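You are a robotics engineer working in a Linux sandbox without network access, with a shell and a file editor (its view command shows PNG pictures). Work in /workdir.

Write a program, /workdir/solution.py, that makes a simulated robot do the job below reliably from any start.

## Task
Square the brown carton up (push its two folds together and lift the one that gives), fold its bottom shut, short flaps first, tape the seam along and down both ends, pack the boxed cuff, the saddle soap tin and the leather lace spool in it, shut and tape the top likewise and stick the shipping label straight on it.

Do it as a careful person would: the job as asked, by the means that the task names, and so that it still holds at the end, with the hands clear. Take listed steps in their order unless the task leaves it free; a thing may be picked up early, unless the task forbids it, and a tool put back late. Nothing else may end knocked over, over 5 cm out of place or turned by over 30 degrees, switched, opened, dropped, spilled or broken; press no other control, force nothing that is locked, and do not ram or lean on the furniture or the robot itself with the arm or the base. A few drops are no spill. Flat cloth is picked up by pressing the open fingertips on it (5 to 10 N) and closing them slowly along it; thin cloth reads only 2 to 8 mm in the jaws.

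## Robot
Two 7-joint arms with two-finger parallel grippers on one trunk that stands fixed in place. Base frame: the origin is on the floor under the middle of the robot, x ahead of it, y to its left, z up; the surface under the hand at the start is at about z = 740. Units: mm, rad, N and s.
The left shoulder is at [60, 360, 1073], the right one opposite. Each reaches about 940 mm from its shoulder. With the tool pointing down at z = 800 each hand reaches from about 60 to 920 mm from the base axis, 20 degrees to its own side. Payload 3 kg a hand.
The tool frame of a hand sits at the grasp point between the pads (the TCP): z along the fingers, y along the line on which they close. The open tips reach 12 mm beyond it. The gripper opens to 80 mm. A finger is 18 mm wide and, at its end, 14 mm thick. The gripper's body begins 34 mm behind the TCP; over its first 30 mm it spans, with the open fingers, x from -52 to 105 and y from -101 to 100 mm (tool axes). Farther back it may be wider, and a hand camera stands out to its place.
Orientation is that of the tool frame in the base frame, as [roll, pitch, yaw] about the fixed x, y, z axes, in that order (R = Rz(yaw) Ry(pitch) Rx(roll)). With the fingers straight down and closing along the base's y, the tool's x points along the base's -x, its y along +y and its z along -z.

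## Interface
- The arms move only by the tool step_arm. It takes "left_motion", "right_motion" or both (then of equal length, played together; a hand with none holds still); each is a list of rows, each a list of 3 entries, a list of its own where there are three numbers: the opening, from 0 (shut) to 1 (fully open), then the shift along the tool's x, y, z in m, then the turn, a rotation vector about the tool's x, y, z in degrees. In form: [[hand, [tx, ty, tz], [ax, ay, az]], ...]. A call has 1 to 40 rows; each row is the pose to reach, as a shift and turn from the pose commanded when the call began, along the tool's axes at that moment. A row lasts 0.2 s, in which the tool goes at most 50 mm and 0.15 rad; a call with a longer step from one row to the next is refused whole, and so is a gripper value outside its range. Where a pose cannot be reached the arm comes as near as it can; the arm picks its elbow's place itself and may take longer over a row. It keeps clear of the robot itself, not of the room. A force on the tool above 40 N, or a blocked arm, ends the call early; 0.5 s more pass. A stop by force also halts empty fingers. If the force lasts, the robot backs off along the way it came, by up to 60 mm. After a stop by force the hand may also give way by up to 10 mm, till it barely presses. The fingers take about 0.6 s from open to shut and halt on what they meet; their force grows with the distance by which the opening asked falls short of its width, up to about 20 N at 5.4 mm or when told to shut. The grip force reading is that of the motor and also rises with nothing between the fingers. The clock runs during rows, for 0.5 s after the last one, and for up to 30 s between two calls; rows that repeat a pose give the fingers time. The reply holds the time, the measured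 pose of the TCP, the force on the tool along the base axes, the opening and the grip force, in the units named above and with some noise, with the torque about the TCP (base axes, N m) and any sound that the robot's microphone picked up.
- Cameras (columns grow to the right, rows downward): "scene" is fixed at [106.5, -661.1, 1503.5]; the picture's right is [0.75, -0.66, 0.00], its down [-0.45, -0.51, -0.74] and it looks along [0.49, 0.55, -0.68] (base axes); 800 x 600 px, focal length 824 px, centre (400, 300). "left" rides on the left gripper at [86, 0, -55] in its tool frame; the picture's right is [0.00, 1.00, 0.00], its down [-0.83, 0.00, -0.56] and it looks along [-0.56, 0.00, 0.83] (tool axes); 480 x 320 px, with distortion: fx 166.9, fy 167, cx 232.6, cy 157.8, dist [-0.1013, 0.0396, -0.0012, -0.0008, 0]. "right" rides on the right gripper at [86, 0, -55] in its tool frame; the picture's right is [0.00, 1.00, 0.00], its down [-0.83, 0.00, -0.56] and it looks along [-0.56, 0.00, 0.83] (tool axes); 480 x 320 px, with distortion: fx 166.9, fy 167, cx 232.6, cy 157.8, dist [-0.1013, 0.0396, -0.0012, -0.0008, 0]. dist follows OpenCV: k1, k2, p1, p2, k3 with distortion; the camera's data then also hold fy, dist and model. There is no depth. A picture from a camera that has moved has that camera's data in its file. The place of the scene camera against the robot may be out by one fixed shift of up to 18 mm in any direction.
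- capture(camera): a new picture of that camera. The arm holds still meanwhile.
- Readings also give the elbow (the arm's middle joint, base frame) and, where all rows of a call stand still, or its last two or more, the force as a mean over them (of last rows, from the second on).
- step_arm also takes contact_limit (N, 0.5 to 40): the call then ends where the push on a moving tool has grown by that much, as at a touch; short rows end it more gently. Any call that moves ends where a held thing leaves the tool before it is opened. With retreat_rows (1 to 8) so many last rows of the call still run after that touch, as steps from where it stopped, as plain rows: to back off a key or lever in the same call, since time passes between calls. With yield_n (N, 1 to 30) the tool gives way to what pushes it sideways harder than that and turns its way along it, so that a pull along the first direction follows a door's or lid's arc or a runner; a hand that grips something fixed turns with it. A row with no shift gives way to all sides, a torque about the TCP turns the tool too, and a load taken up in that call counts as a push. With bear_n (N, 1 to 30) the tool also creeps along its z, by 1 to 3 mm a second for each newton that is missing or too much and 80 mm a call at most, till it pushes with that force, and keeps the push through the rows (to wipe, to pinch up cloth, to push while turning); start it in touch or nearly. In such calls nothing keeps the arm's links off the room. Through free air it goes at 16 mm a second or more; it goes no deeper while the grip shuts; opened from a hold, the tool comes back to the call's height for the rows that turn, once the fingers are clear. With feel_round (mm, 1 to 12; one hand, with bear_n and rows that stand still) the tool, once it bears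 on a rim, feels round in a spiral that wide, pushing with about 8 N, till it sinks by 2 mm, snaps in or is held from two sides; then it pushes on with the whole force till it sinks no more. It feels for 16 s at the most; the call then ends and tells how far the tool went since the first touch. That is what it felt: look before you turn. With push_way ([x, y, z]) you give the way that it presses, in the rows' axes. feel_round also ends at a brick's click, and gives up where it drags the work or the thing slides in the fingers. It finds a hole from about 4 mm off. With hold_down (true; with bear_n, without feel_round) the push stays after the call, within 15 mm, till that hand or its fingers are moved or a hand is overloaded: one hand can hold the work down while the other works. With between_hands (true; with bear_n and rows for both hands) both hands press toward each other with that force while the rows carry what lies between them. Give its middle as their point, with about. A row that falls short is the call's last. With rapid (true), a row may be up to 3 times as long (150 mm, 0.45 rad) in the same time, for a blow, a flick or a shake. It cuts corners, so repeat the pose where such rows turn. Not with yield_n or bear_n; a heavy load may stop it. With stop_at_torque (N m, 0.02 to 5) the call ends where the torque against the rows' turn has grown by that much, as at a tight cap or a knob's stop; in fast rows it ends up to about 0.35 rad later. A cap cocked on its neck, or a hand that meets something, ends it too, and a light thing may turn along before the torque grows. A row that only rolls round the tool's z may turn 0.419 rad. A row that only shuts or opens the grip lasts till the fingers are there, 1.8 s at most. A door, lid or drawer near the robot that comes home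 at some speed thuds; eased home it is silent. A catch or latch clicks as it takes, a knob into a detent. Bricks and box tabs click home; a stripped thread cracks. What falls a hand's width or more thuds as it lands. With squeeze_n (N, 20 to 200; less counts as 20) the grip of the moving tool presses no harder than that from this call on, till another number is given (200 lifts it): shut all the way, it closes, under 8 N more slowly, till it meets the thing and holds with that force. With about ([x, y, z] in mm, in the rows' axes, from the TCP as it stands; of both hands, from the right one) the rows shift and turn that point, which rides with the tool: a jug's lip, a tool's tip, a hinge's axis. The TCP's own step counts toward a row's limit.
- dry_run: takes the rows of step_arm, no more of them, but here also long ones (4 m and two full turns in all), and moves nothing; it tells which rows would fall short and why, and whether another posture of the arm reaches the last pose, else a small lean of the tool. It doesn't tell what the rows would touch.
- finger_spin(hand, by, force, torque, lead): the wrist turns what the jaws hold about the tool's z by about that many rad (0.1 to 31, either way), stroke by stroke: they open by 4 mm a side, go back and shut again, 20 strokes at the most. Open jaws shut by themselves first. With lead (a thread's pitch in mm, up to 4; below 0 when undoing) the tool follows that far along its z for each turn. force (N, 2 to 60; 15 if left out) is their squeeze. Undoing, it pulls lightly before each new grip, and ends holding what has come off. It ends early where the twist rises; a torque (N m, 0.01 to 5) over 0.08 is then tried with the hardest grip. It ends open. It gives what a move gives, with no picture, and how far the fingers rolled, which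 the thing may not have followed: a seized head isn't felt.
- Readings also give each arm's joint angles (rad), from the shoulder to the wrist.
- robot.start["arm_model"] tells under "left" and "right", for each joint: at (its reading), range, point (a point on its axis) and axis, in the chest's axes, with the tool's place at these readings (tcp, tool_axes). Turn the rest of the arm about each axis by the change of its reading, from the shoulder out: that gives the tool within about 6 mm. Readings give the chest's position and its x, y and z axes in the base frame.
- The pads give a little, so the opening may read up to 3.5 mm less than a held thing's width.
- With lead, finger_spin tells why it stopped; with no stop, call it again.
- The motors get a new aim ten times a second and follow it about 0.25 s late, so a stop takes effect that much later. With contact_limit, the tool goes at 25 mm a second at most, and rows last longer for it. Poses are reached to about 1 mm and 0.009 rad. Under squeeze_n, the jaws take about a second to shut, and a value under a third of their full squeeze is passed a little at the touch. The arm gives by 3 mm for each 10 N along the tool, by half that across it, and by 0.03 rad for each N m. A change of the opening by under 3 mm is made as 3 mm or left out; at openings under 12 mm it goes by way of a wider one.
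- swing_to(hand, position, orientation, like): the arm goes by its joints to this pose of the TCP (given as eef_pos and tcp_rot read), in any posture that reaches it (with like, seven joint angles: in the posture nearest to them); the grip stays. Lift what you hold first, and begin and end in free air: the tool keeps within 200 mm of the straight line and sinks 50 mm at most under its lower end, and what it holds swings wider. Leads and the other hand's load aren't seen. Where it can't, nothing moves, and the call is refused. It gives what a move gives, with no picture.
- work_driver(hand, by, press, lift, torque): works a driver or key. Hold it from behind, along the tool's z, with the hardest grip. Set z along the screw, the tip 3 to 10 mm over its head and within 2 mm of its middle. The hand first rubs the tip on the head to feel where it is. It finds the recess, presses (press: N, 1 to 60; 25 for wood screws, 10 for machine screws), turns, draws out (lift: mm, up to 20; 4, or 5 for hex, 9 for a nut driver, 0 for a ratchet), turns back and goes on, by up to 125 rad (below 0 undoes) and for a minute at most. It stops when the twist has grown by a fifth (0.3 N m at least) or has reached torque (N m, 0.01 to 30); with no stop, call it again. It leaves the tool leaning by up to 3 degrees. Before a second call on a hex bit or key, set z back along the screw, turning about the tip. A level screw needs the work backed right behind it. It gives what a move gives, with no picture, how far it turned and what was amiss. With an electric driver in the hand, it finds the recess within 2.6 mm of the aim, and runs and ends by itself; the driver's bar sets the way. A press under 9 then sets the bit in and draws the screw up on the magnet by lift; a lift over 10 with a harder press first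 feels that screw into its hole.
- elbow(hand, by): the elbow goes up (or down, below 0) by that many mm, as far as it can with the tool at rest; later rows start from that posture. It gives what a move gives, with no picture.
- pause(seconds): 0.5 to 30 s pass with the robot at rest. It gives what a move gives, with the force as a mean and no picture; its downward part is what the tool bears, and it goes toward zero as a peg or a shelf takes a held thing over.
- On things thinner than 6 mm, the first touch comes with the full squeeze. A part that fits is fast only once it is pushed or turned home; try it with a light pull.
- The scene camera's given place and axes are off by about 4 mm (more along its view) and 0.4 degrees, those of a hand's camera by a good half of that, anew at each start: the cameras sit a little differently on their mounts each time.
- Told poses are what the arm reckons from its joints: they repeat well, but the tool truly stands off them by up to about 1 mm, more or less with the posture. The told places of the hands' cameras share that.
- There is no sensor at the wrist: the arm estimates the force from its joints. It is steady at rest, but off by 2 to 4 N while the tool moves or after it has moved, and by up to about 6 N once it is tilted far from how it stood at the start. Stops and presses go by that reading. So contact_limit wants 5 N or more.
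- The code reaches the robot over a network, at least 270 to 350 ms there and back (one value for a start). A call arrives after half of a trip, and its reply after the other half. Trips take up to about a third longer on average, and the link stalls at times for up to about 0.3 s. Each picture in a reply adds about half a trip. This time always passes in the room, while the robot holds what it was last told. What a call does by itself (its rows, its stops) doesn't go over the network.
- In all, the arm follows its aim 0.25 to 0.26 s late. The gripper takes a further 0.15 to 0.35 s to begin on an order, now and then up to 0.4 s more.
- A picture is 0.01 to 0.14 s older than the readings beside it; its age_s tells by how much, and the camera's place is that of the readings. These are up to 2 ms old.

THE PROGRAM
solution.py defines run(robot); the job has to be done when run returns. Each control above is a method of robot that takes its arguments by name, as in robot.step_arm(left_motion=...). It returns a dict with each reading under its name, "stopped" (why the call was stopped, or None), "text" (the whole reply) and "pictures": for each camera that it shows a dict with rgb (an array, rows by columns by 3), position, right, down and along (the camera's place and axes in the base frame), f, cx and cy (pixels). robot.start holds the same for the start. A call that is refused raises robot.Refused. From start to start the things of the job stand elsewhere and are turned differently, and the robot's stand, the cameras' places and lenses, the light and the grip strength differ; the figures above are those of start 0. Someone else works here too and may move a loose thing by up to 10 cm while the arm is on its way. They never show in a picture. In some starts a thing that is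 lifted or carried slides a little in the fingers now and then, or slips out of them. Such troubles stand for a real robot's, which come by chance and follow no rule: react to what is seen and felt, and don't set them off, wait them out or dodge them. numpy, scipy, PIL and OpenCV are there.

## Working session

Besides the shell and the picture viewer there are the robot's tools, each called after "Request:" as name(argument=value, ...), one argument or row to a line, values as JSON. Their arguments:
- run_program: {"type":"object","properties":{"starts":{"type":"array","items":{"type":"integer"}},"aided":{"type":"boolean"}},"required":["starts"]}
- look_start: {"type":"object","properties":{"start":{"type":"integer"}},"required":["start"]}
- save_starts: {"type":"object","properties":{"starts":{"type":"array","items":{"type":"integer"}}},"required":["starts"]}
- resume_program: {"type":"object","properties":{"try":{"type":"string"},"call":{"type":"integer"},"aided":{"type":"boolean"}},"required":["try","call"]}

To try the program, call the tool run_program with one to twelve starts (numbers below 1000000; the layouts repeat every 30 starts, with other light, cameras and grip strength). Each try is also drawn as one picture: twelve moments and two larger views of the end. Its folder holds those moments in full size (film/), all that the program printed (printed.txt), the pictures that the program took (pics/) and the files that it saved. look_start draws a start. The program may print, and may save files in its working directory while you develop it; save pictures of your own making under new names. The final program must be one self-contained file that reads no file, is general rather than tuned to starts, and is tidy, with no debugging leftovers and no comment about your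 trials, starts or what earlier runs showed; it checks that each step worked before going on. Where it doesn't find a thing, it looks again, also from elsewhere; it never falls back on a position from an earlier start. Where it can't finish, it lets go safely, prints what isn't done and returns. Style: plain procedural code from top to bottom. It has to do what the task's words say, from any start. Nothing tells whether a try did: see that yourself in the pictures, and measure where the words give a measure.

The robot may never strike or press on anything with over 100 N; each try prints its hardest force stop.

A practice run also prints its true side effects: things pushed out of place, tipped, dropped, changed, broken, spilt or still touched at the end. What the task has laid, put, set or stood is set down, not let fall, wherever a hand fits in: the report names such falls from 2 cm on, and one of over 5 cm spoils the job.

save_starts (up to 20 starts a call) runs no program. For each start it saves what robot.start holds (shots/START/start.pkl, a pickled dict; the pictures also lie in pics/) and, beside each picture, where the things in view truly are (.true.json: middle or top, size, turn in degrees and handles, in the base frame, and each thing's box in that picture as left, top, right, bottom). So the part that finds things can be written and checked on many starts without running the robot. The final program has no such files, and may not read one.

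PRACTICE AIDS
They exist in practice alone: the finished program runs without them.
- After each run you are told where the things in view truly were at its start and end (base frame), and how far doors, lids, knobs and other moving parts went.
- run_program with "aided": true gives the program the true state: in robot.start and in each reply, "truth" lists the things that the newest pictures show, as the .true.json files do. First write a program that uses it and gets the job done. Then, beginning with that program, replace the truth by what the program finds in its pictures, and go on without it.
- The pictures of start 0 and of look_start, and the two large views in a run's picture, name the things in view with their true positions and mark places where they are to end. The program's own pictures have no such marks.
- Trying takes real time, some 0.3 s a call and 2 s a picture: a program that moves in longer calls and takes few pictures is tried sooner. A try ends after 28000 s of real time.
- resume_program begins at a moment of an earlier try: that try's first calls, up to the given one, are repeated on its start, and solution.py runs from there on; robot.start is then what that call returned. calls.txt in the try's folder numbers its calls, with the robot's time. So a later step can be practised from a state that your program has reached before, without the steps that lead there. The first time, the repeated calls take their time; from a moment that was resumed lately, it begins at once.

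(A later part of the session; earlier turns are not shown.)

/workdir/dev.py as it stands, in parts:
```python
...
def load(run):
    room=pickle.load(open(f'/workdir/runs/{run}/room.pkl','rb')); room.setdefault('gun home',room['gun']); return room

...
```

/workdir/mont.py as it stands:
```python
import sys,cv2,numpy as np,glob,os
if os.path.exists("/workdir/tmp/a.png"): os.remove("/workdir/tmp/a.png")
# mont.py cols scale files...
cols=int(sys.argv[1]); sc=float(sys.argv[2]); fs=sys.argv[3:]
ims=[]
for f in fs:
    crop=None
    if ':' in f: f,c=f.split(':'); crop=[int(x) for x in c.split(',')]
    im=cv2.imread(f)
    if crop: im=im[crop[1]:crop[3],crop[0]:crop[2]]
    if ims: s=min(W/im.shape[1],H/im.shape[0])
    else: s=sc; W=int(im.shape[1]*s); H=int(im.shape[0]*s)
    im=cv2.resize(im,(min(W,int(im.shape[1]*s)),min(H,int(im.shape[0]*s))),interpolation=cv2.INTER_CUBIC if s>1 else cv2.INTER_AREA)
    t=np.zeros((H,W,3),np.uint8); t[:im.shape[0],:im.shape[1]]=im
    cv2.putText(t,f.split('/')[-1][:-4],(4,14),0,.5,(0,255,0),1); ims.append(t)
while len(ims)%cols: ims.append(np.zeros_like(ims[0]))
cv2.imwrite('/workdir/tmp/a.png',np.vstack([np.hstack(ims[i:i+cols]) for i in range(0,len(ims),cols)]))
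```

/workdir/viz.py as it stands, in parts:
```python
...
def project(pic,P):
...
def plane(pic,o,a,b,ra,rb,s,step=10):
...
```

```bash
cd /workdir
python3 - <<'E'
import json,glob,numpy as np
rows=[]
for s in range(30):
    T={}
    for f in glob.glob(f'shots/{s}/pics/*.true.json'):
        d=json.load(open(f)); d=d if isinstance(d,list) else d.get('things',d)
        for t in d: T[t['name']]=t
    g=lambda n:(T[n]['centre'][:2]+[T[n].get('yaw')]) if n in T else None
    print(s,*[ [int(x) for x in g(n)] if g(n) else '-' for n in('card bundle','carton leaflet','taped parcel','boxed cuff','saddle soap tin','leather lace spool')])
print({n:T[n].get('size') for n in T})
E
```

```text
0 [840, 375, -90] - - [450, 259, 8] [625, 366, -76] [577, 274, -180]
1 [790, 475, -90] [835, 0, -87] - [368, 339, 144] [610, 279, -47] [496, 427, 37]
2 - [769, -15, -90] - [301, 322, -55] [420, 424, -19] [418, 336, -49]
3 - [794, 74, -90] - [368, 520, -25] [376, 388, 1] [565, 373, -115]
4 [740, 425, -90] [739, -21, -103] - [320, 281, -142] [496, 387, -130] [520, 282, -138]
5 - - - [395, 384, -131] [579, 485, -127] [552, 375, -158]
6 [740, 325, -90] [769, -115, -90] - [530, 195, -54] [503, 327, 15] [398, 284, -162]
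7 - [819, 35, -90] - [310, 336, -47] [585, 331, -147] [318, 441, -18]
8 - [827, -89, -89] - [341, 300, -2] [650, 80, -26] [461, 231, 23]
9 - [712, 1, -88] - [351, 421, 177] [606, 291, 74] [384, 312, 78]
10 - [814, -89, -89] - [355, 135, 90] [514, 161, -1] [530, 363, -140]
11 - [769, -15, -90] - [485, 183, -171] [403, 265, -158] [463, 357, -100]
12 [740, 525, -90] [760, 79, -89] - [598, 256, -72] [469, 357, -92] [321, 435, 46]
13 - [792, -54, -101] - [369, 320, -160] [438, 214, -69] [495, 434, -32]
14 [740, 425, -90] [757, -13, -96] - [520, 318, 78] [346, 279, -157] [551, 164, 69]
15 - - - [496, 359, 130] [386, 328, 88] [618, 279, 7]
16 [740, 425, -90] [769, -15, -90] - [511, 311, 58] [292, 333, -70] [425, 379, -3]
17 [740, 475, -90] [740, 31, -95] - [402, 429, 146] [581, 230, -96] [534, 462, -5]
18 [790, 375, -90] [816, -84, -93] - [311, 75, 62] [502, 289, 30] [575, 187, -156]
19 - [715, -77, -90] [770, -490, -87] [283, 268, 1] [267, 171, 80] [379, 319, -48]
20 [790, 475, -90] [791, 25, -93] - [341, 428, 31] [400, 315, 53] [571, 292, 176]
21 - - - [391, 284, -90] [500, 396, 49] [600, 338, -174]
22 [740, 425, -90] [769, -15, -90] - [451, 274, 107] [407, 420, -47] [608, 149, -167]
23 [790, 475, -90] [809, 51, -93] - [390, 311, 36] [502, 407, -148] [630, 117, -30]
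24 - [769, -15, -90] - [379, 401, 140] [271, 411, 38] [602, 151, 126]
25 [740, 375, -90] [769, -65, -90] [770, -490, -87] [346, 348, 39] [521, 188, 113] [426, 239, 138]
26 - - - [588, 428, -116] [660, 239, -30] [465, 386, 152]
27 - [769, -65, -90] - [412, 352, 87] [568, 170, 15] [342, 216, -81]
28 [790, 375, -90] [819, -65, -90] - [475, 363, -153] [659, 119, 36] [358, 241, -103]
29 [740, 425, -90] [759, -17, -84] - [348, 400, 110] [421, 268, -173] [505, 453, 137]
{'brown carton': [210.0, 101.0, 4.0], 'boxed cuff': [85.0, 55.0, 36.0], 'brown carton inside': [198.0, 138.0], 'saddle soap tin': [54.0, 54.0, 27.0], 'leather lace spool': [50.0, 50.0, 36.0], 'shipping label': [76.0, 114.0, 0.0], 'carton leaflet': [420.0, 193.0, 265.0], 'brown carton back top flap': None, 'brown carton front top flap': None, 'brown carton left top flap': None, 'brown carton back wall': None, 'brown carton left bottom flap': None, 'brown carton left wall': None, 'brown carton front bottom flap': None, 'card bundle': [365.0, 248.0, 42.0], 'label feeder': [120.0, 118.0, 75.0]}
```

Request:
save_starts(
  starts=[100,101,102,103,104,105,106,107,108,109,110,111,112,113,114,115,116,117,118,119],
)

```text
shots/100: start.pkl, pics/000_scene.true.json, pics/000_right.true.json, pics/000_left.true.json
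shots/101: start.pkl, pics/000_scene.true.json, pics/000_right.true.json, pics/000_left.true.json
shots/102: start.pkl, pics/000_scene.true.json, pics/000_right.true.json, pics/000_left.true.json
shots/103: start.pkl, pics/000_scene.true.json, pics/000_right.true.json, pics/000_left.true.json
shots/104: start.pkl, pics/000_scene.true.json, pics/000_right.true.json, pics/000_left.true.json
shots/105: start.pkl, pics/000_scene.true.json, pics/000_right.true.json, pics/000_left.true.json
shots/106: start.pkl, pics/000_scene.true.json, pics/000_right.true.json, pics/000_left.true.json
shots/107: start.pkl, pics/000_scene.true.json, pics/000_right.true.json, pics/000_left.true.json
shots/108: start.pkl, pics/000_scene.true.json, pics/000_right.true.json, pics/000_left.true.json
shots/109: start.pkl, pics/000_scene.true.json, pics/000_right.true.json, pics/000_left.true.json
shots/110: start.pkl, pics/000_scene.true.json, pics/000_right.true.json, pics/000_left.true.json
shots/111: start.pkl, pics/000_scene.true.json, pics/000_right.true.json, pics/000_left.true.json
shots/112: start.pkl, pics/000_scene.true.json, pics/000_right.true.json, pics/000_left.true.json
shots/113: start.pkl, pics/000_scene.true.json, pics/000_right.true.json, pics/000_left.true.json
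shots/114: start.pkl, pics/000_scene.true.json, pics/000_right.true.json, pics/000_left.true.json
shots/115: start.pkl, pics/000_scene.true.json, pics/000_right.true.json, pics/000_left.true.json
shots/116: start.pkl, pics/000_scene.true.json, pics/000_right.true.json, pics/000_left.true.json
shots/117: start.pkl, pics/000_scene.true.json, pics/000_right.true.json, pics/000_left.true.json
shots/118: start.pkl, pics/000_scene.true.json, pics/000_right.true.json, pics/000_left.true.json
shots/119: start.pkl, pics/000_scene.true.json, pics/000_right.true.json, pics/000_left.true.json
```

Request:
save_starts(
  starts=[120,121,122,123,124,125,126,127,128,129,130,131,132,133,134,135,136,137,138,139],
)

```text
shots/120: start.pkl, pics/000_scene.true.json, pics/000_right.true.json, pics/000_left.true.json
shots/121: start.pkl, pics/000_scene.true.json, pics/000_right.true.json, pics/000_left.true.json
shots/122: start.pkl, pics/000_scene.true.json, pics/000_right.true.json, pics/000_left.true.json
shots/123: start.pkl, pics/000_scene.true.json, pics/000_right.true.json, pics/000_left.true.json
shots/124: start.pkl, pics/000_scene.true.json, pics/000_right.true.json, pics/000_left.true.json
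shots/125: start.pkl, pics/000_scene.true.json, pics/000_right.true.json, pics/000_left.true.json
shots/126: start.pkl, pics/000_scene.true.json, pics/000_right.true.json, pics/000_left.true.json
shots/127: start.pkl, pics/000_scene.true.json, pics/000_right.true.json, pics/000_left.true.json
shots/128: start.pkl, pics/000_scene.true.json, pics/000_right.true.json, pics/000_left.true.json
shots/129: start.pkl, pics/000_scene.true.json, pics/000_right.true.json, pics/000_left.true.json
shots/130: start.pkl, pics/000_scene.true.json, pics/000_right.true.json, pics/000_left.true.json
shots/131: start.pkl, pics/000_scene.true.json, pics/000_right.true.json, pics/000_left.true.json
shots/132: start.pkl, pics/000_scene.true.json, pics/000_right.true.json, pics/000_left.true.json
shots/133: start.pkl, pics/000_scene.true.json, pics/000_right.true.json, pics/000_left.true.json
shots/134: start.pkl, pics/000_scene.true.json, pics/000_right.true.json, pics/000_left.true.json
shots/135: start.pkl, pics/000_scene.true.json, pics/000_right.true.json, pics/000_left.true.json
shots/136: start.pkl, pics/000_scene.true.json, pics/000_right.true.json, pics/000_left.true.json
shots/137: start.pkl, pics/000_scene.true.json, pics/000_right.true.json, pics/000_left.true.json
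shots/138: start.pkl, pics/000_scene.true.json, pics/000_right.true.json, pics/000_left.true.json
shots/139: start.pkl, pics/000_scene.true.json, pics/000_right.true.json, pics/000_left.true.json
```

```bash
cd /workdir && python3 mont.py 8 0.4 $(for s in $(seq 0 29) $(seq 100 117); do echo shots/$s/pics/000_left.png; done)
```

```text
(no output)
```

View /workdir/tmp/a.png

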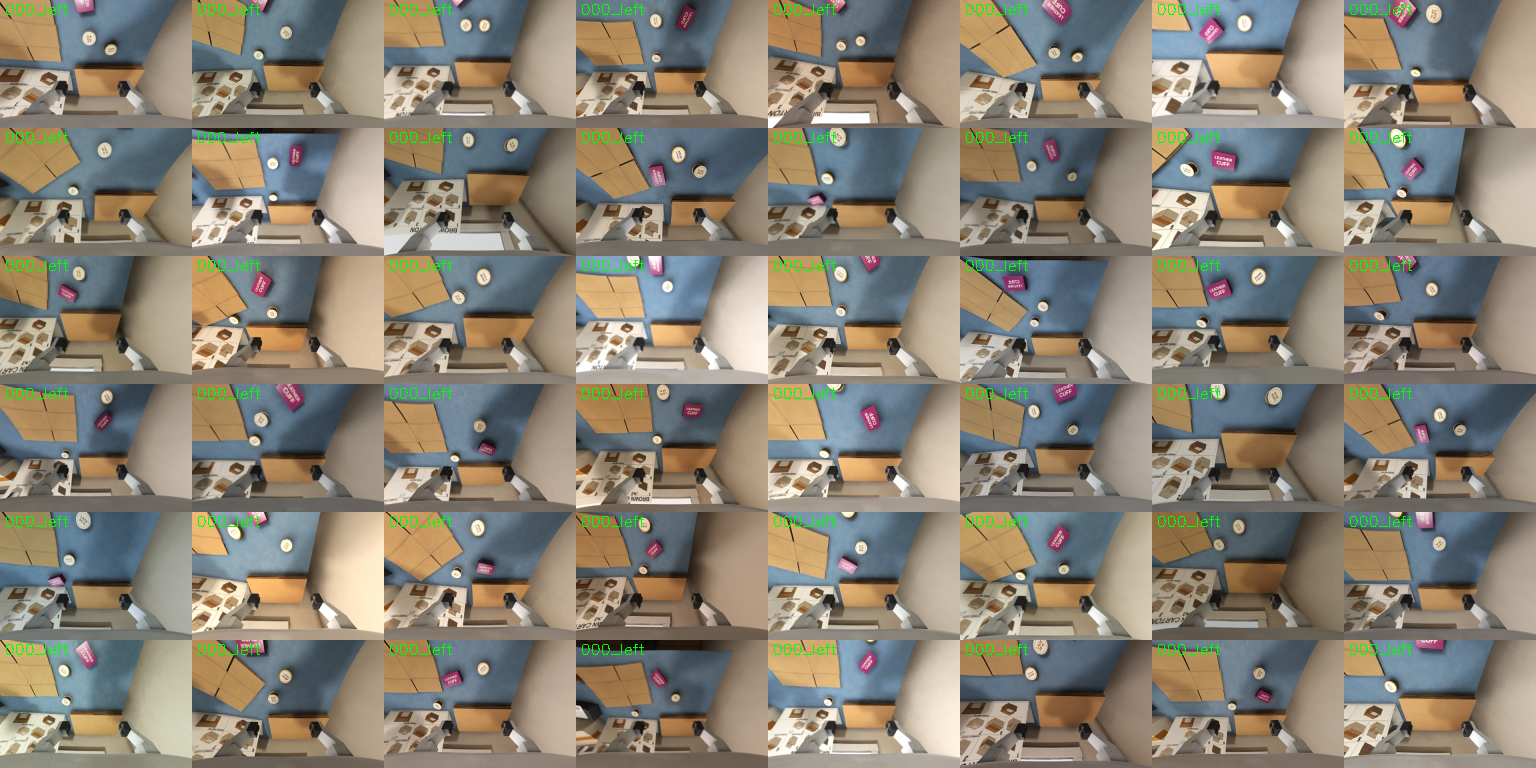

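```bash
cd /workdir && python3 - <<'E'
import json,numpy as np,cv2,glob
from viz import *
out=[]
for f in ['runs/080_start41/v03_surveyS','runs/080_start53/v03_surveyS']:
    p=load(f); t=[t for t in p['truth'] if t['name']=='carton leaflet'][0]
    y=np.radians(t['yaw']); a=np.array([np.cos(y),np.sin(y),0]); back=np.cross([0,0,1],a)
    up=back*0.5+np.array([0,0,.866])
    out.append(plane(p,np.array(t['centre'])-back*4,a,-up,(-220,220),(-160,160),1.7,0))
cv2.imwrite('tmp/a.png',np.hstack(out))
E
```

```text
Traceback (most recent call last):
  File "<stdin>", line 5, in <module>
IndexError: list index out of range
```

View /workdir/tmp/a.png

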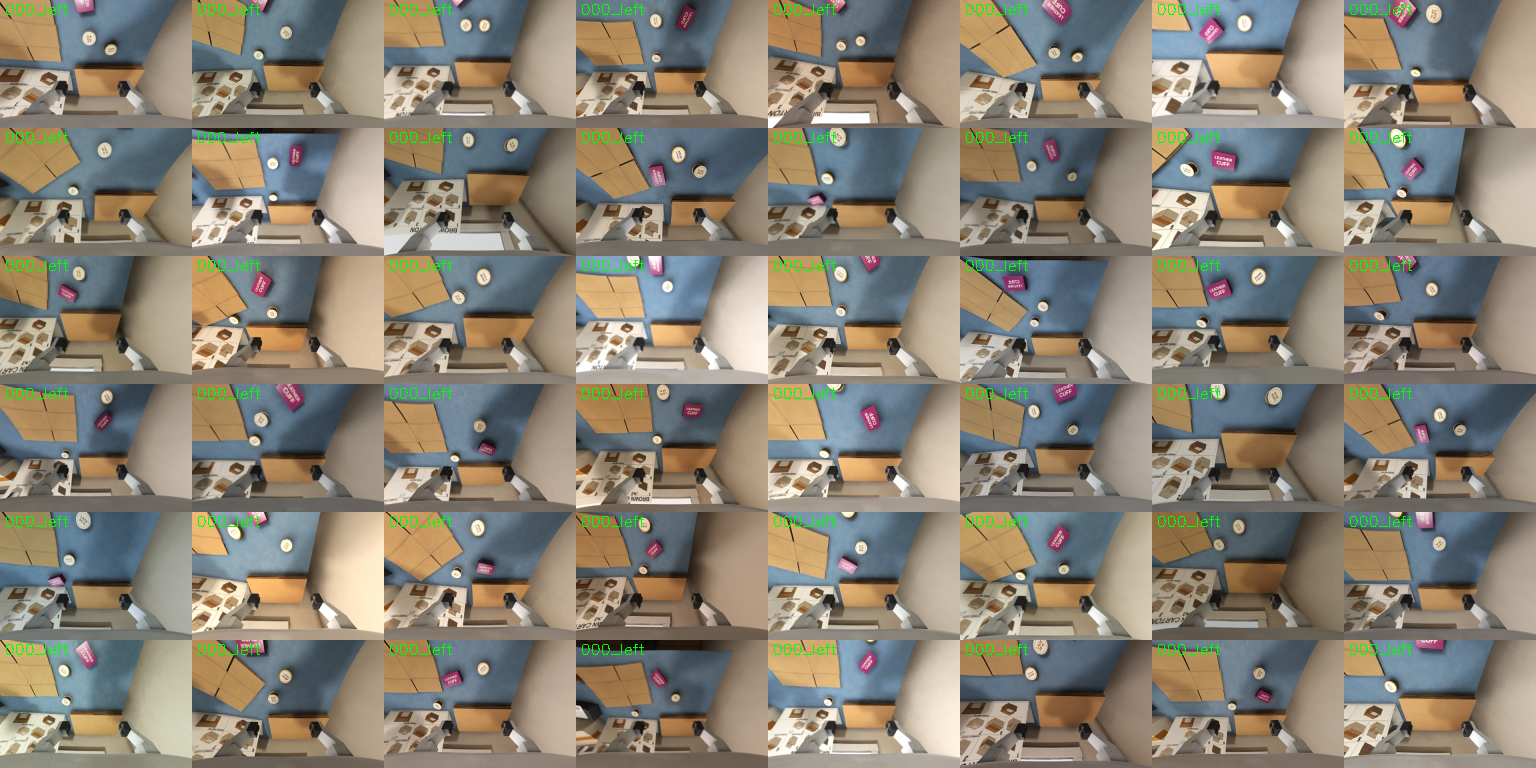

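```bash
cd /workdir && rm -f tmp/a.png; python3 - <<'E'
import json,numpy as np,cv2,glob
from viz import *
out=[]
for f in sorted(glob.glob('runs/0*/v03_surveyS.png'))[::-1]:
    p=load(f); t=[t for t in p['truth'] if t['name']=='carton leaflet']
    if not t: continue
    t=t[0]; print(f)
    y=np.radians(t['yaw']); a=np.array([np.cos(y),np.sin(y),0]); back=np.cross([0,0,1],a)
    up=back*0.5+np.array([0,0,.866])
    out.append(plane(p,np.array(t['centre'])-back*4,a,-up,(-220,220),(-160,160),1.7,0))
    if len(out)==2: break
cv2.imwrite('tmp/a.png',np.hstack(out))
E
```

```text
runs/078_start17/v03_surveyS.png
runs/078_start12/v03_surveyS.png
```

View /workdir/tmp/a.png

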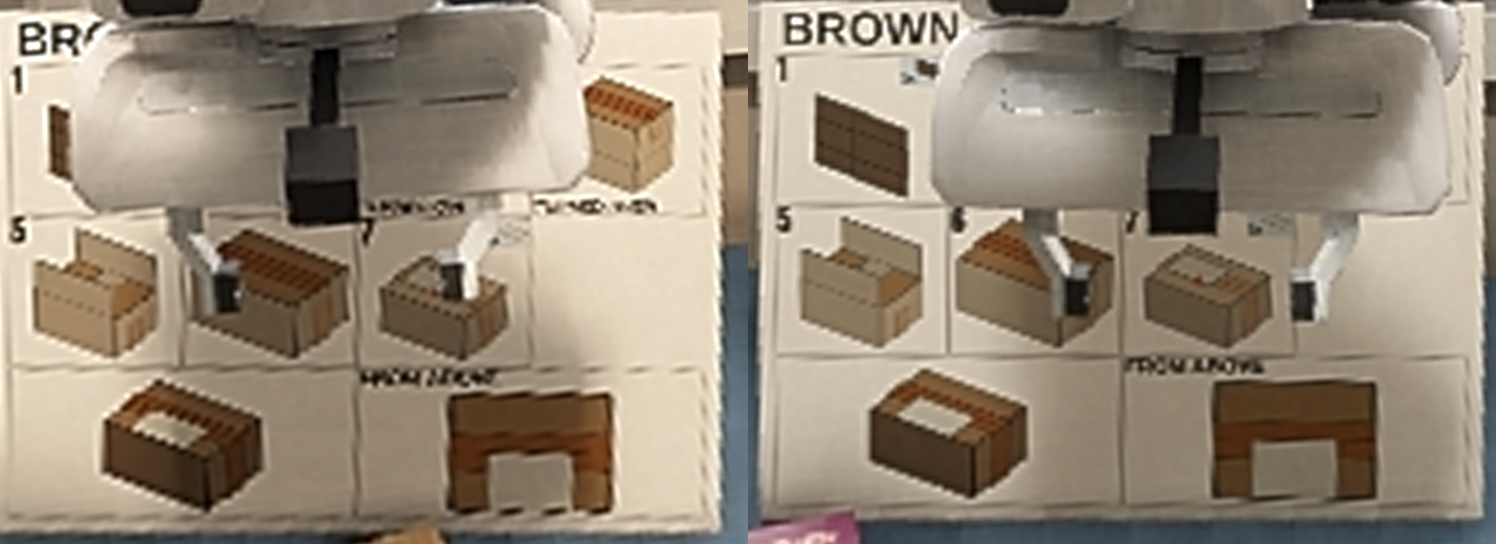

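```bash
cd /workdir && ls runs/080_start41/*.png | sed 's/.*\///' | tr '\n' ' '; python3 mont.py 4 0.8 $(ls runs/080_start41/v*_high.png)
```

```text
film.png v00_surveyR.png v01_surveyL.png v02_surveyM.png v03_surveyS.png v04_calibr.png v05_calibr.png v06_calibr.png v07_calibl.png v08_calibl.png v09_calibl.png v10_spool.png v11_spool.png v12_tin.png v13_tin.png v14_cuff.png v15_cuff.png v16_flat.png v17_flat.png v18_flat.png v19_lying.png v20_lying_high.png v21_lying.png v22_lying_high.png v23_short_flaps_in.png v24_short_flaps_in_high.png v25_short_flaps_in.png v26_short_flaps_in_high.png v27_half_shut.png v28_half_shut_high.png v29_gun.png v30_gun.png v31_gun.png v32_gun_held.png v33_shut.png v34_shut_high.png v35_gun.png v36_gun.png v37_bottom_up.png v38_bottom_up_high.png v39_bottom_up.png v40_bottom_up_high.png v41_bottom_up.png v42_bottom_up_high.png v43_spread.png v44_spread_high.png v45_cuff.png v46_tin.png v47_spool.png v48_packed.png v49_packed_high.png v50_packed.png v51_packed_high.png v52_short_flaps_in.png v53_short_flaps_in_high.png v54_short_flaps_in.png v55_short_flaps_in_high.png v56_half_shut.png v57_half_shut_high.png v58_gun.png v59_gun.png v60_gun.png v61_gun_held.png v62_shut.png v63_shut_high.png v64_label.png v65_lifted.png v66_pinched.png v67_peeled.png v68_over.png v69_laid.png v70_held.png v71_free.png v72_up.png v73_gun.png v74_gun.png v75_labelled.png v76_labelled_high.png 
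```

View /workdir/tmp/a.png

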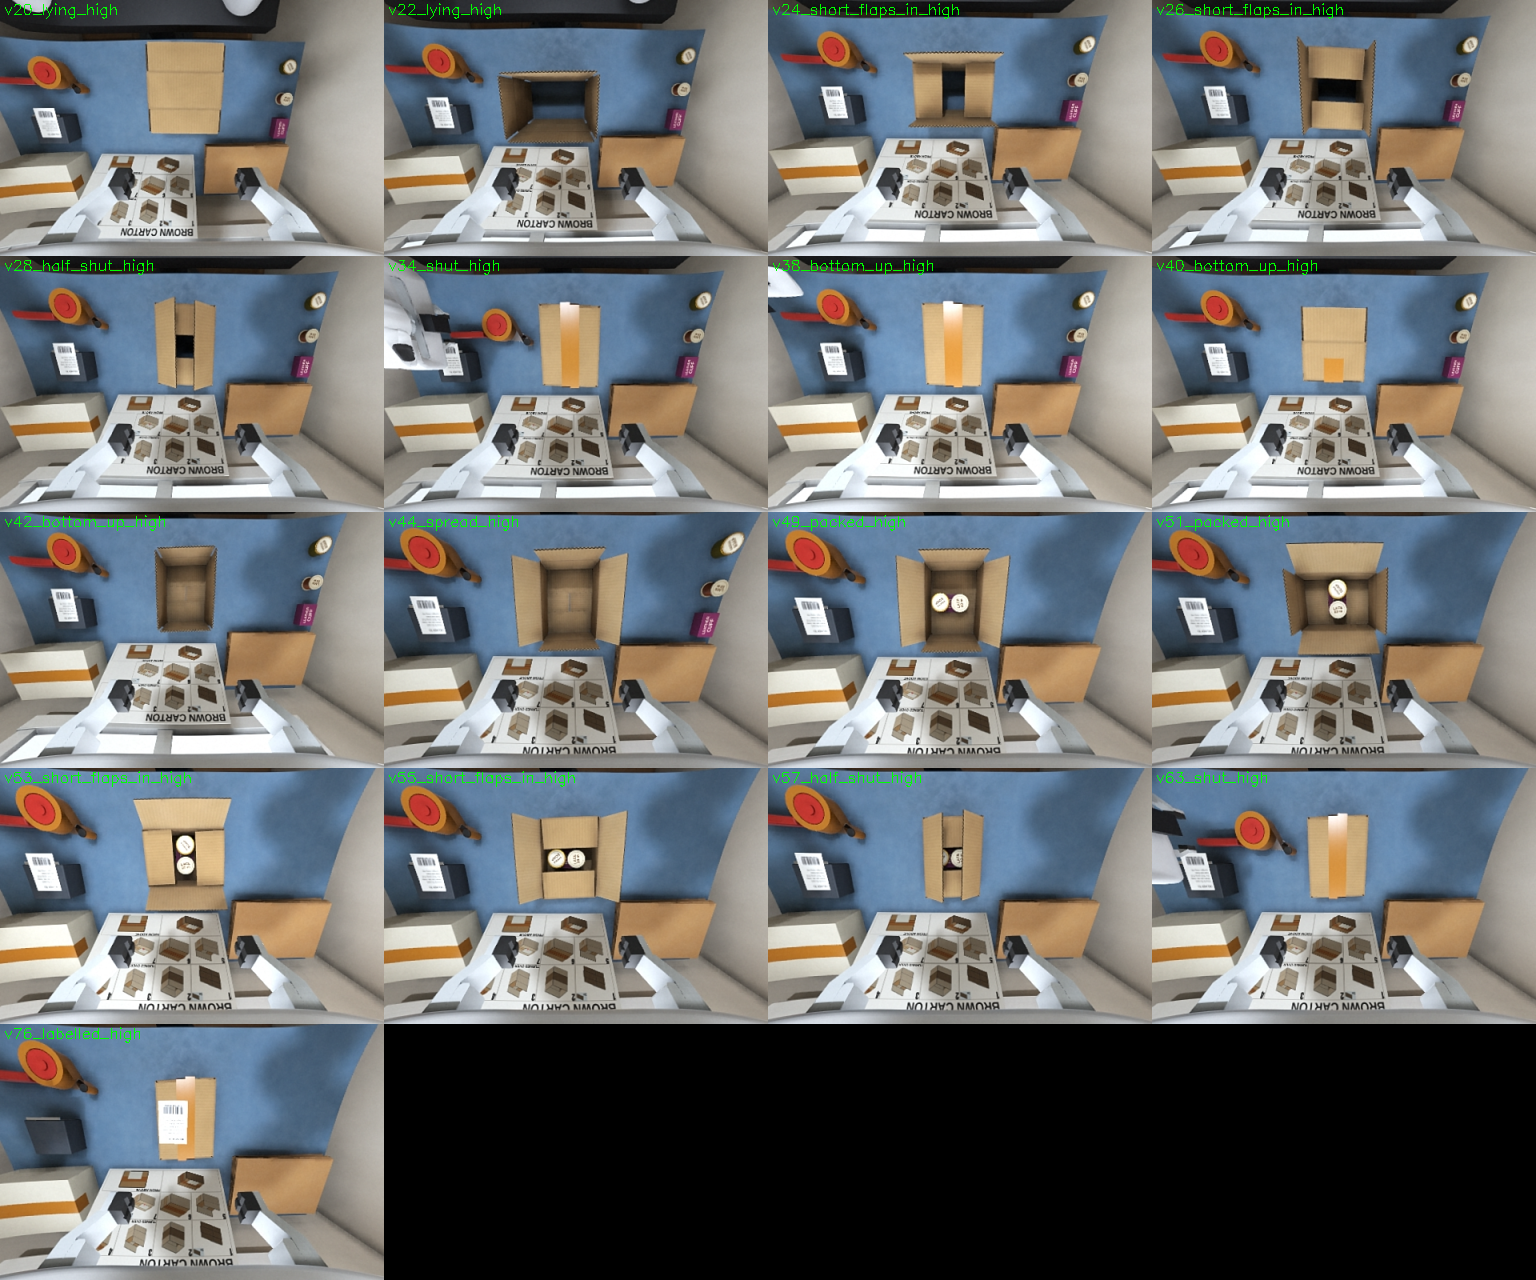

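```bash
cd /workdir && cat > tmp/col.py <<'E'
import json,numpy as np,cv2,glob,sys,collections
sys.path.insert(0,'/workdir')
from viz import *
S=collections.defaultdict(list)
def feats(rgb):
    l=np.log(cv2.GaussianBlur(rgb.astype(np.float32),(0,0),0.7)+6)
    return np.dstack([l[...,0]-l[...,2],l[...,1]-(l[...,0]+l[...,2])/2,np.log(rgb.astype(np.float32).mean(2)+6)])
fs=[f for f in glob.glob('shots/*/pics/000_[lr]*.png')]+glob.glob('runs/0[678]*/v0[012]_survey*.png')+glob.glob('runs/0[78]*/v*_[cgl][aua][lnb]*.png')
for f in fs:
    p=load(f)
    T=p.get('truth') or json.load(open(f[:-4]+'.true.json')); T=T if isinstance(T,list) else T['things']; T={t['name']:t for t in T}
    F=feats(p['rgb']); top=F[:175].reshape(-1,3); blue=top[(top[:,0]<-0.2)&(top[:,2]>3.6)]
    if len(blue)<3000: print('few',f,len(blue)); continue
    ref=np.median(blue,0); S['ref'].append(ref); S['table'].extend((blue-ref)[::400])
    def add(k,P):
        uv=project(p,np.array(P,float).reshape(-1,3))
        for u,v in uv:
            if 3<u<477 and 3<v<172: S[k].append(F[int(round(v)),int(round(u))]-ref)
    def ring(c,r,z): return [[c[0]+r*np.cos(a),c[1]+r*np.sin(a),z] for a in np.arange(0,6.28,.8)]
    cam=np.array(p['position'])
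    def side(c,r,z,k):
        d=cam[:2]-np.array(c[:2])
        if np.linalg.norm(d)>0.7*(cam[2]-z): d/=np.linalg.norm(d); add(k,[c[0]+r*d[0],c[1]+r*d[1],z])
    for n,t in T.items():
        c=t.get('centre')
        if n=='boxed cuff': 
            y=np.radians(t['yaw']); a=np.array([np.cos(y),np.sin(y),0]); b=np.cross([0,0,1],a); add('cuff',[np.array([c[0],c[1],776])+i*a+j*b for i in(-35,0,35) for j in(-21,21)])
        if n=='saddle soap tin': add('tin top',ring(c,17,767)); add('tin rim',ring(c,26,767)); side(c,27,752,'tin side')
        if n=='leather lace spool': add('spool top',ring(c,18,776)); side(c,22,756,'spool side')
        if n=='brown carton back wall' and c[2]<755: add('card',ring(c,35,751))
        if n=='card bundle': add('bundle',ring(c,90,782))
        if n=='shipping label' and c[2]==815: add('label',ring(c,30,815))
        if n=='label feeder':
            y=np.radians(t['yaw']); a=np.array([np.cos(y),np.sin(y),0]); b=np.cross([0,0,1],a); add('feeder',[np.array([c[0],c[1],815])+i*a+j*b for i in(-49,49) for j in(-30,30)])
        if n=='red tape gun' and c[2]<775 and 'handles' in t:
            y=np.radians(t['yaw']); a=np.array([np.cos(y),np.sin(y),0]); w=np.cross(a,[0,0,1]); g=np.array(t['handles'][0])+54*a
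            r=g+75*a-28*w; add('hub',ring(r,26,795)); add('roll',ring(r,46,794)); add('handle',[g-i*a+[0,0,14] for i in(20,60,90)]); add('roller',g+180*a+31*w+[0,0,25])
for k,v in S.items():
    v=np.array(v); print(f'{k:11s}{len(v):5d}',*[np.percentile(v[:,i],[1,10,50,90,99]).round(2) for i in range(3)])
E
python3 tmp/col.py
```

```text
few shots/3/pics/000_right.png 0
few runs/080_start53/v63_gun_held.png 535
few runs/080_start53/v32_gun_held.png 36
few runs/078_start12/v55_gun_held.png 1187
few runs/078_start12/v26_gun_held.png 374
few runs/080_start41/v61_gun_held.png 1013
few runs/080_start41/v32_gun_held.png 401
few runs/078_start17/v54_gun_held.png 802
few runs/078_start17/v25_gun_held.png 144
few runs/078_start1/v51_gun.png 2879
few runs/078_start1/v29_gun.png 2827
few runs/078_start1/v53_gun.png 2763
few runs/078_start1/v54_gun_held.png 513
few runs/078_start1/v25_gun_held.png 79
few runs/080_start1/v05_calibr.png 1917
few runs/080_start1/v06_calibr.png 2125
ref          264 [-0.47 -0.43 -0.33 -0.22 -0.21] [0.01 0.02 0.03 0.05 0.06] [4.45 4.58 4.79 5.01 5.15]
table      22591 [-0.05 -0.03  0.    0.04  0.13] [-0.03 -0.01 -0.    0.01  0.02] [-0.85 -0.35  0.    0.18  0.33]
cuff         574 [0.25 0.46 0.68 0.75 1.27] [-0.97 -0.88 -0.69 -0.23  0.13] [-0.57 -0.26 -0.06  0.4   0.9 ]
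tin top      916 [0.24 0.33 0.45 0.54 0.67] [-0.05 -0.02 -0.01  0.01  0.05] [0.2  0.49 0.68 0.83 0.97]
tin rim      915 [-0.    0.24  0.56  0.95  1.44] [-0.04 -0.02  0.03  0.14  0.33] [-0.93 -0.32  0.17  0.67  0.9 ]
spool top   1009 [0.3  0.41 0.52 0.61 1.41] [-0.03 -0.01  0.01  0.03  0.12] [0.15 0.43 0.59 0.73 0.88]
card         849 [0.87 0.92 0.96 1.   1.04] [0.04 0.04 0.06 0.07 0.08] [-0.1   0.13  0.25  0.36  0.53]
spool side    56 [1.37 1.42 1.51 1.7  1.9 ] [-0.15 -0.13 -0.09 -0.04  0.03] [-1.56 -1.36 -1.06 -0.8  -0.74]
label        692 [0.24 0.31 0.37 0.42 0.45] [-0.06 -0.04 -0.03 -0.02 -0.01] [-0.1   0.32  0.64  0.82  1.08]
feeder       283 [0.15 0.23 0.26 0.3  0.34] [-0.05 -0.05 -0.04 -0.02 -0.01] [-0.8  -0.61 -0.37 -0.15  0.05]
hub          463 [0.79 1.01 1.54 1.77 1.82] [-0.57 -0.55 -0.5  -0.3  -0.19] [-0.38 -0.29 -0.04  0.24  0.44]
roll         501 [0.39 1.02 1.65 1.78 1.87] [-0.04  0.03  0.17  0.24  0.26] [-0.26 -0.14  0.09  0.34  0.66]
handle       131 [0.8  1.29 1.67 1.75 1.8 ] [-0.57 -0.55 -0.53 -0.37 -0.2 ] [-0.5  -0.37 -0.19  0.11  0.57]
roller        56 [0.36 0.38 0.42 0.46 0.5 ] [-0.06 -0.04 -0.03 -0.02 -0.  ] [-1.08 -0.92 -0.74 -0.59 -0.44]
bundle        91 [0.94 0.99 1.06 1.12 1.15] [0.02 0.03 0.04 0.06 0.08] [-0.19 -0.09  0.12  0.33  0.52]
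tin side      57 [0.67 0.95 1.27 1.44 2.14] [0.14 0.19 0.33 0.37 0.51] [-1.21 -1.15 -0.96 -0.75 -0.59]
```

```bash
cd /workdir && python3 mont.py 3 1.05 runs/080_start41/v0[0457]*.png runs/080_start41/v29*.png runs/080_start41/v31*.png runs/080_start41/v32*.png runs/080_start41/v16*.png runs/080_start41/v12*.png; cat runs/080_start41/v04_calibr.json | cut -c1-700
```

```text
{"position": [510.0, -364.8, 1054.4], "right": [0.0025, 1.0, -0.0054], "down": [0.9642, -0.0011, 0.2651], "along": [0.2651, -0.0058, -0.9642], "f": 166.9, "cx": 232.6, "cy": 157.8, "fy": 167.0, "dist": [-0.1013, 0.0396, -0.0012, -0.0008, 0.0], "model": "radial", "age_s": 0.126, "truth": [{"name": "boxed cuff", "centre": [485.0, 183.0, 758.0], "size": [85.0, 55.0, 36.0], "yaw": -171.0, "tilt": 0, "foot_top_z": [740.0, 776.0]}, {"name": "brown carton inside", "top": [486.0, 26.0, 818.0], "size": [198.0, 138.0], "yaw": -162.0}, {"name": "saddle soap tin", "centre": [403.0, 265.0, 753.0], "size": [54.0, 54.0, 27.0], "yaw": -158.0, "tilt": 0, "foot_top_z": [740.0, 767.0]}, {"name": "leather lace 
```

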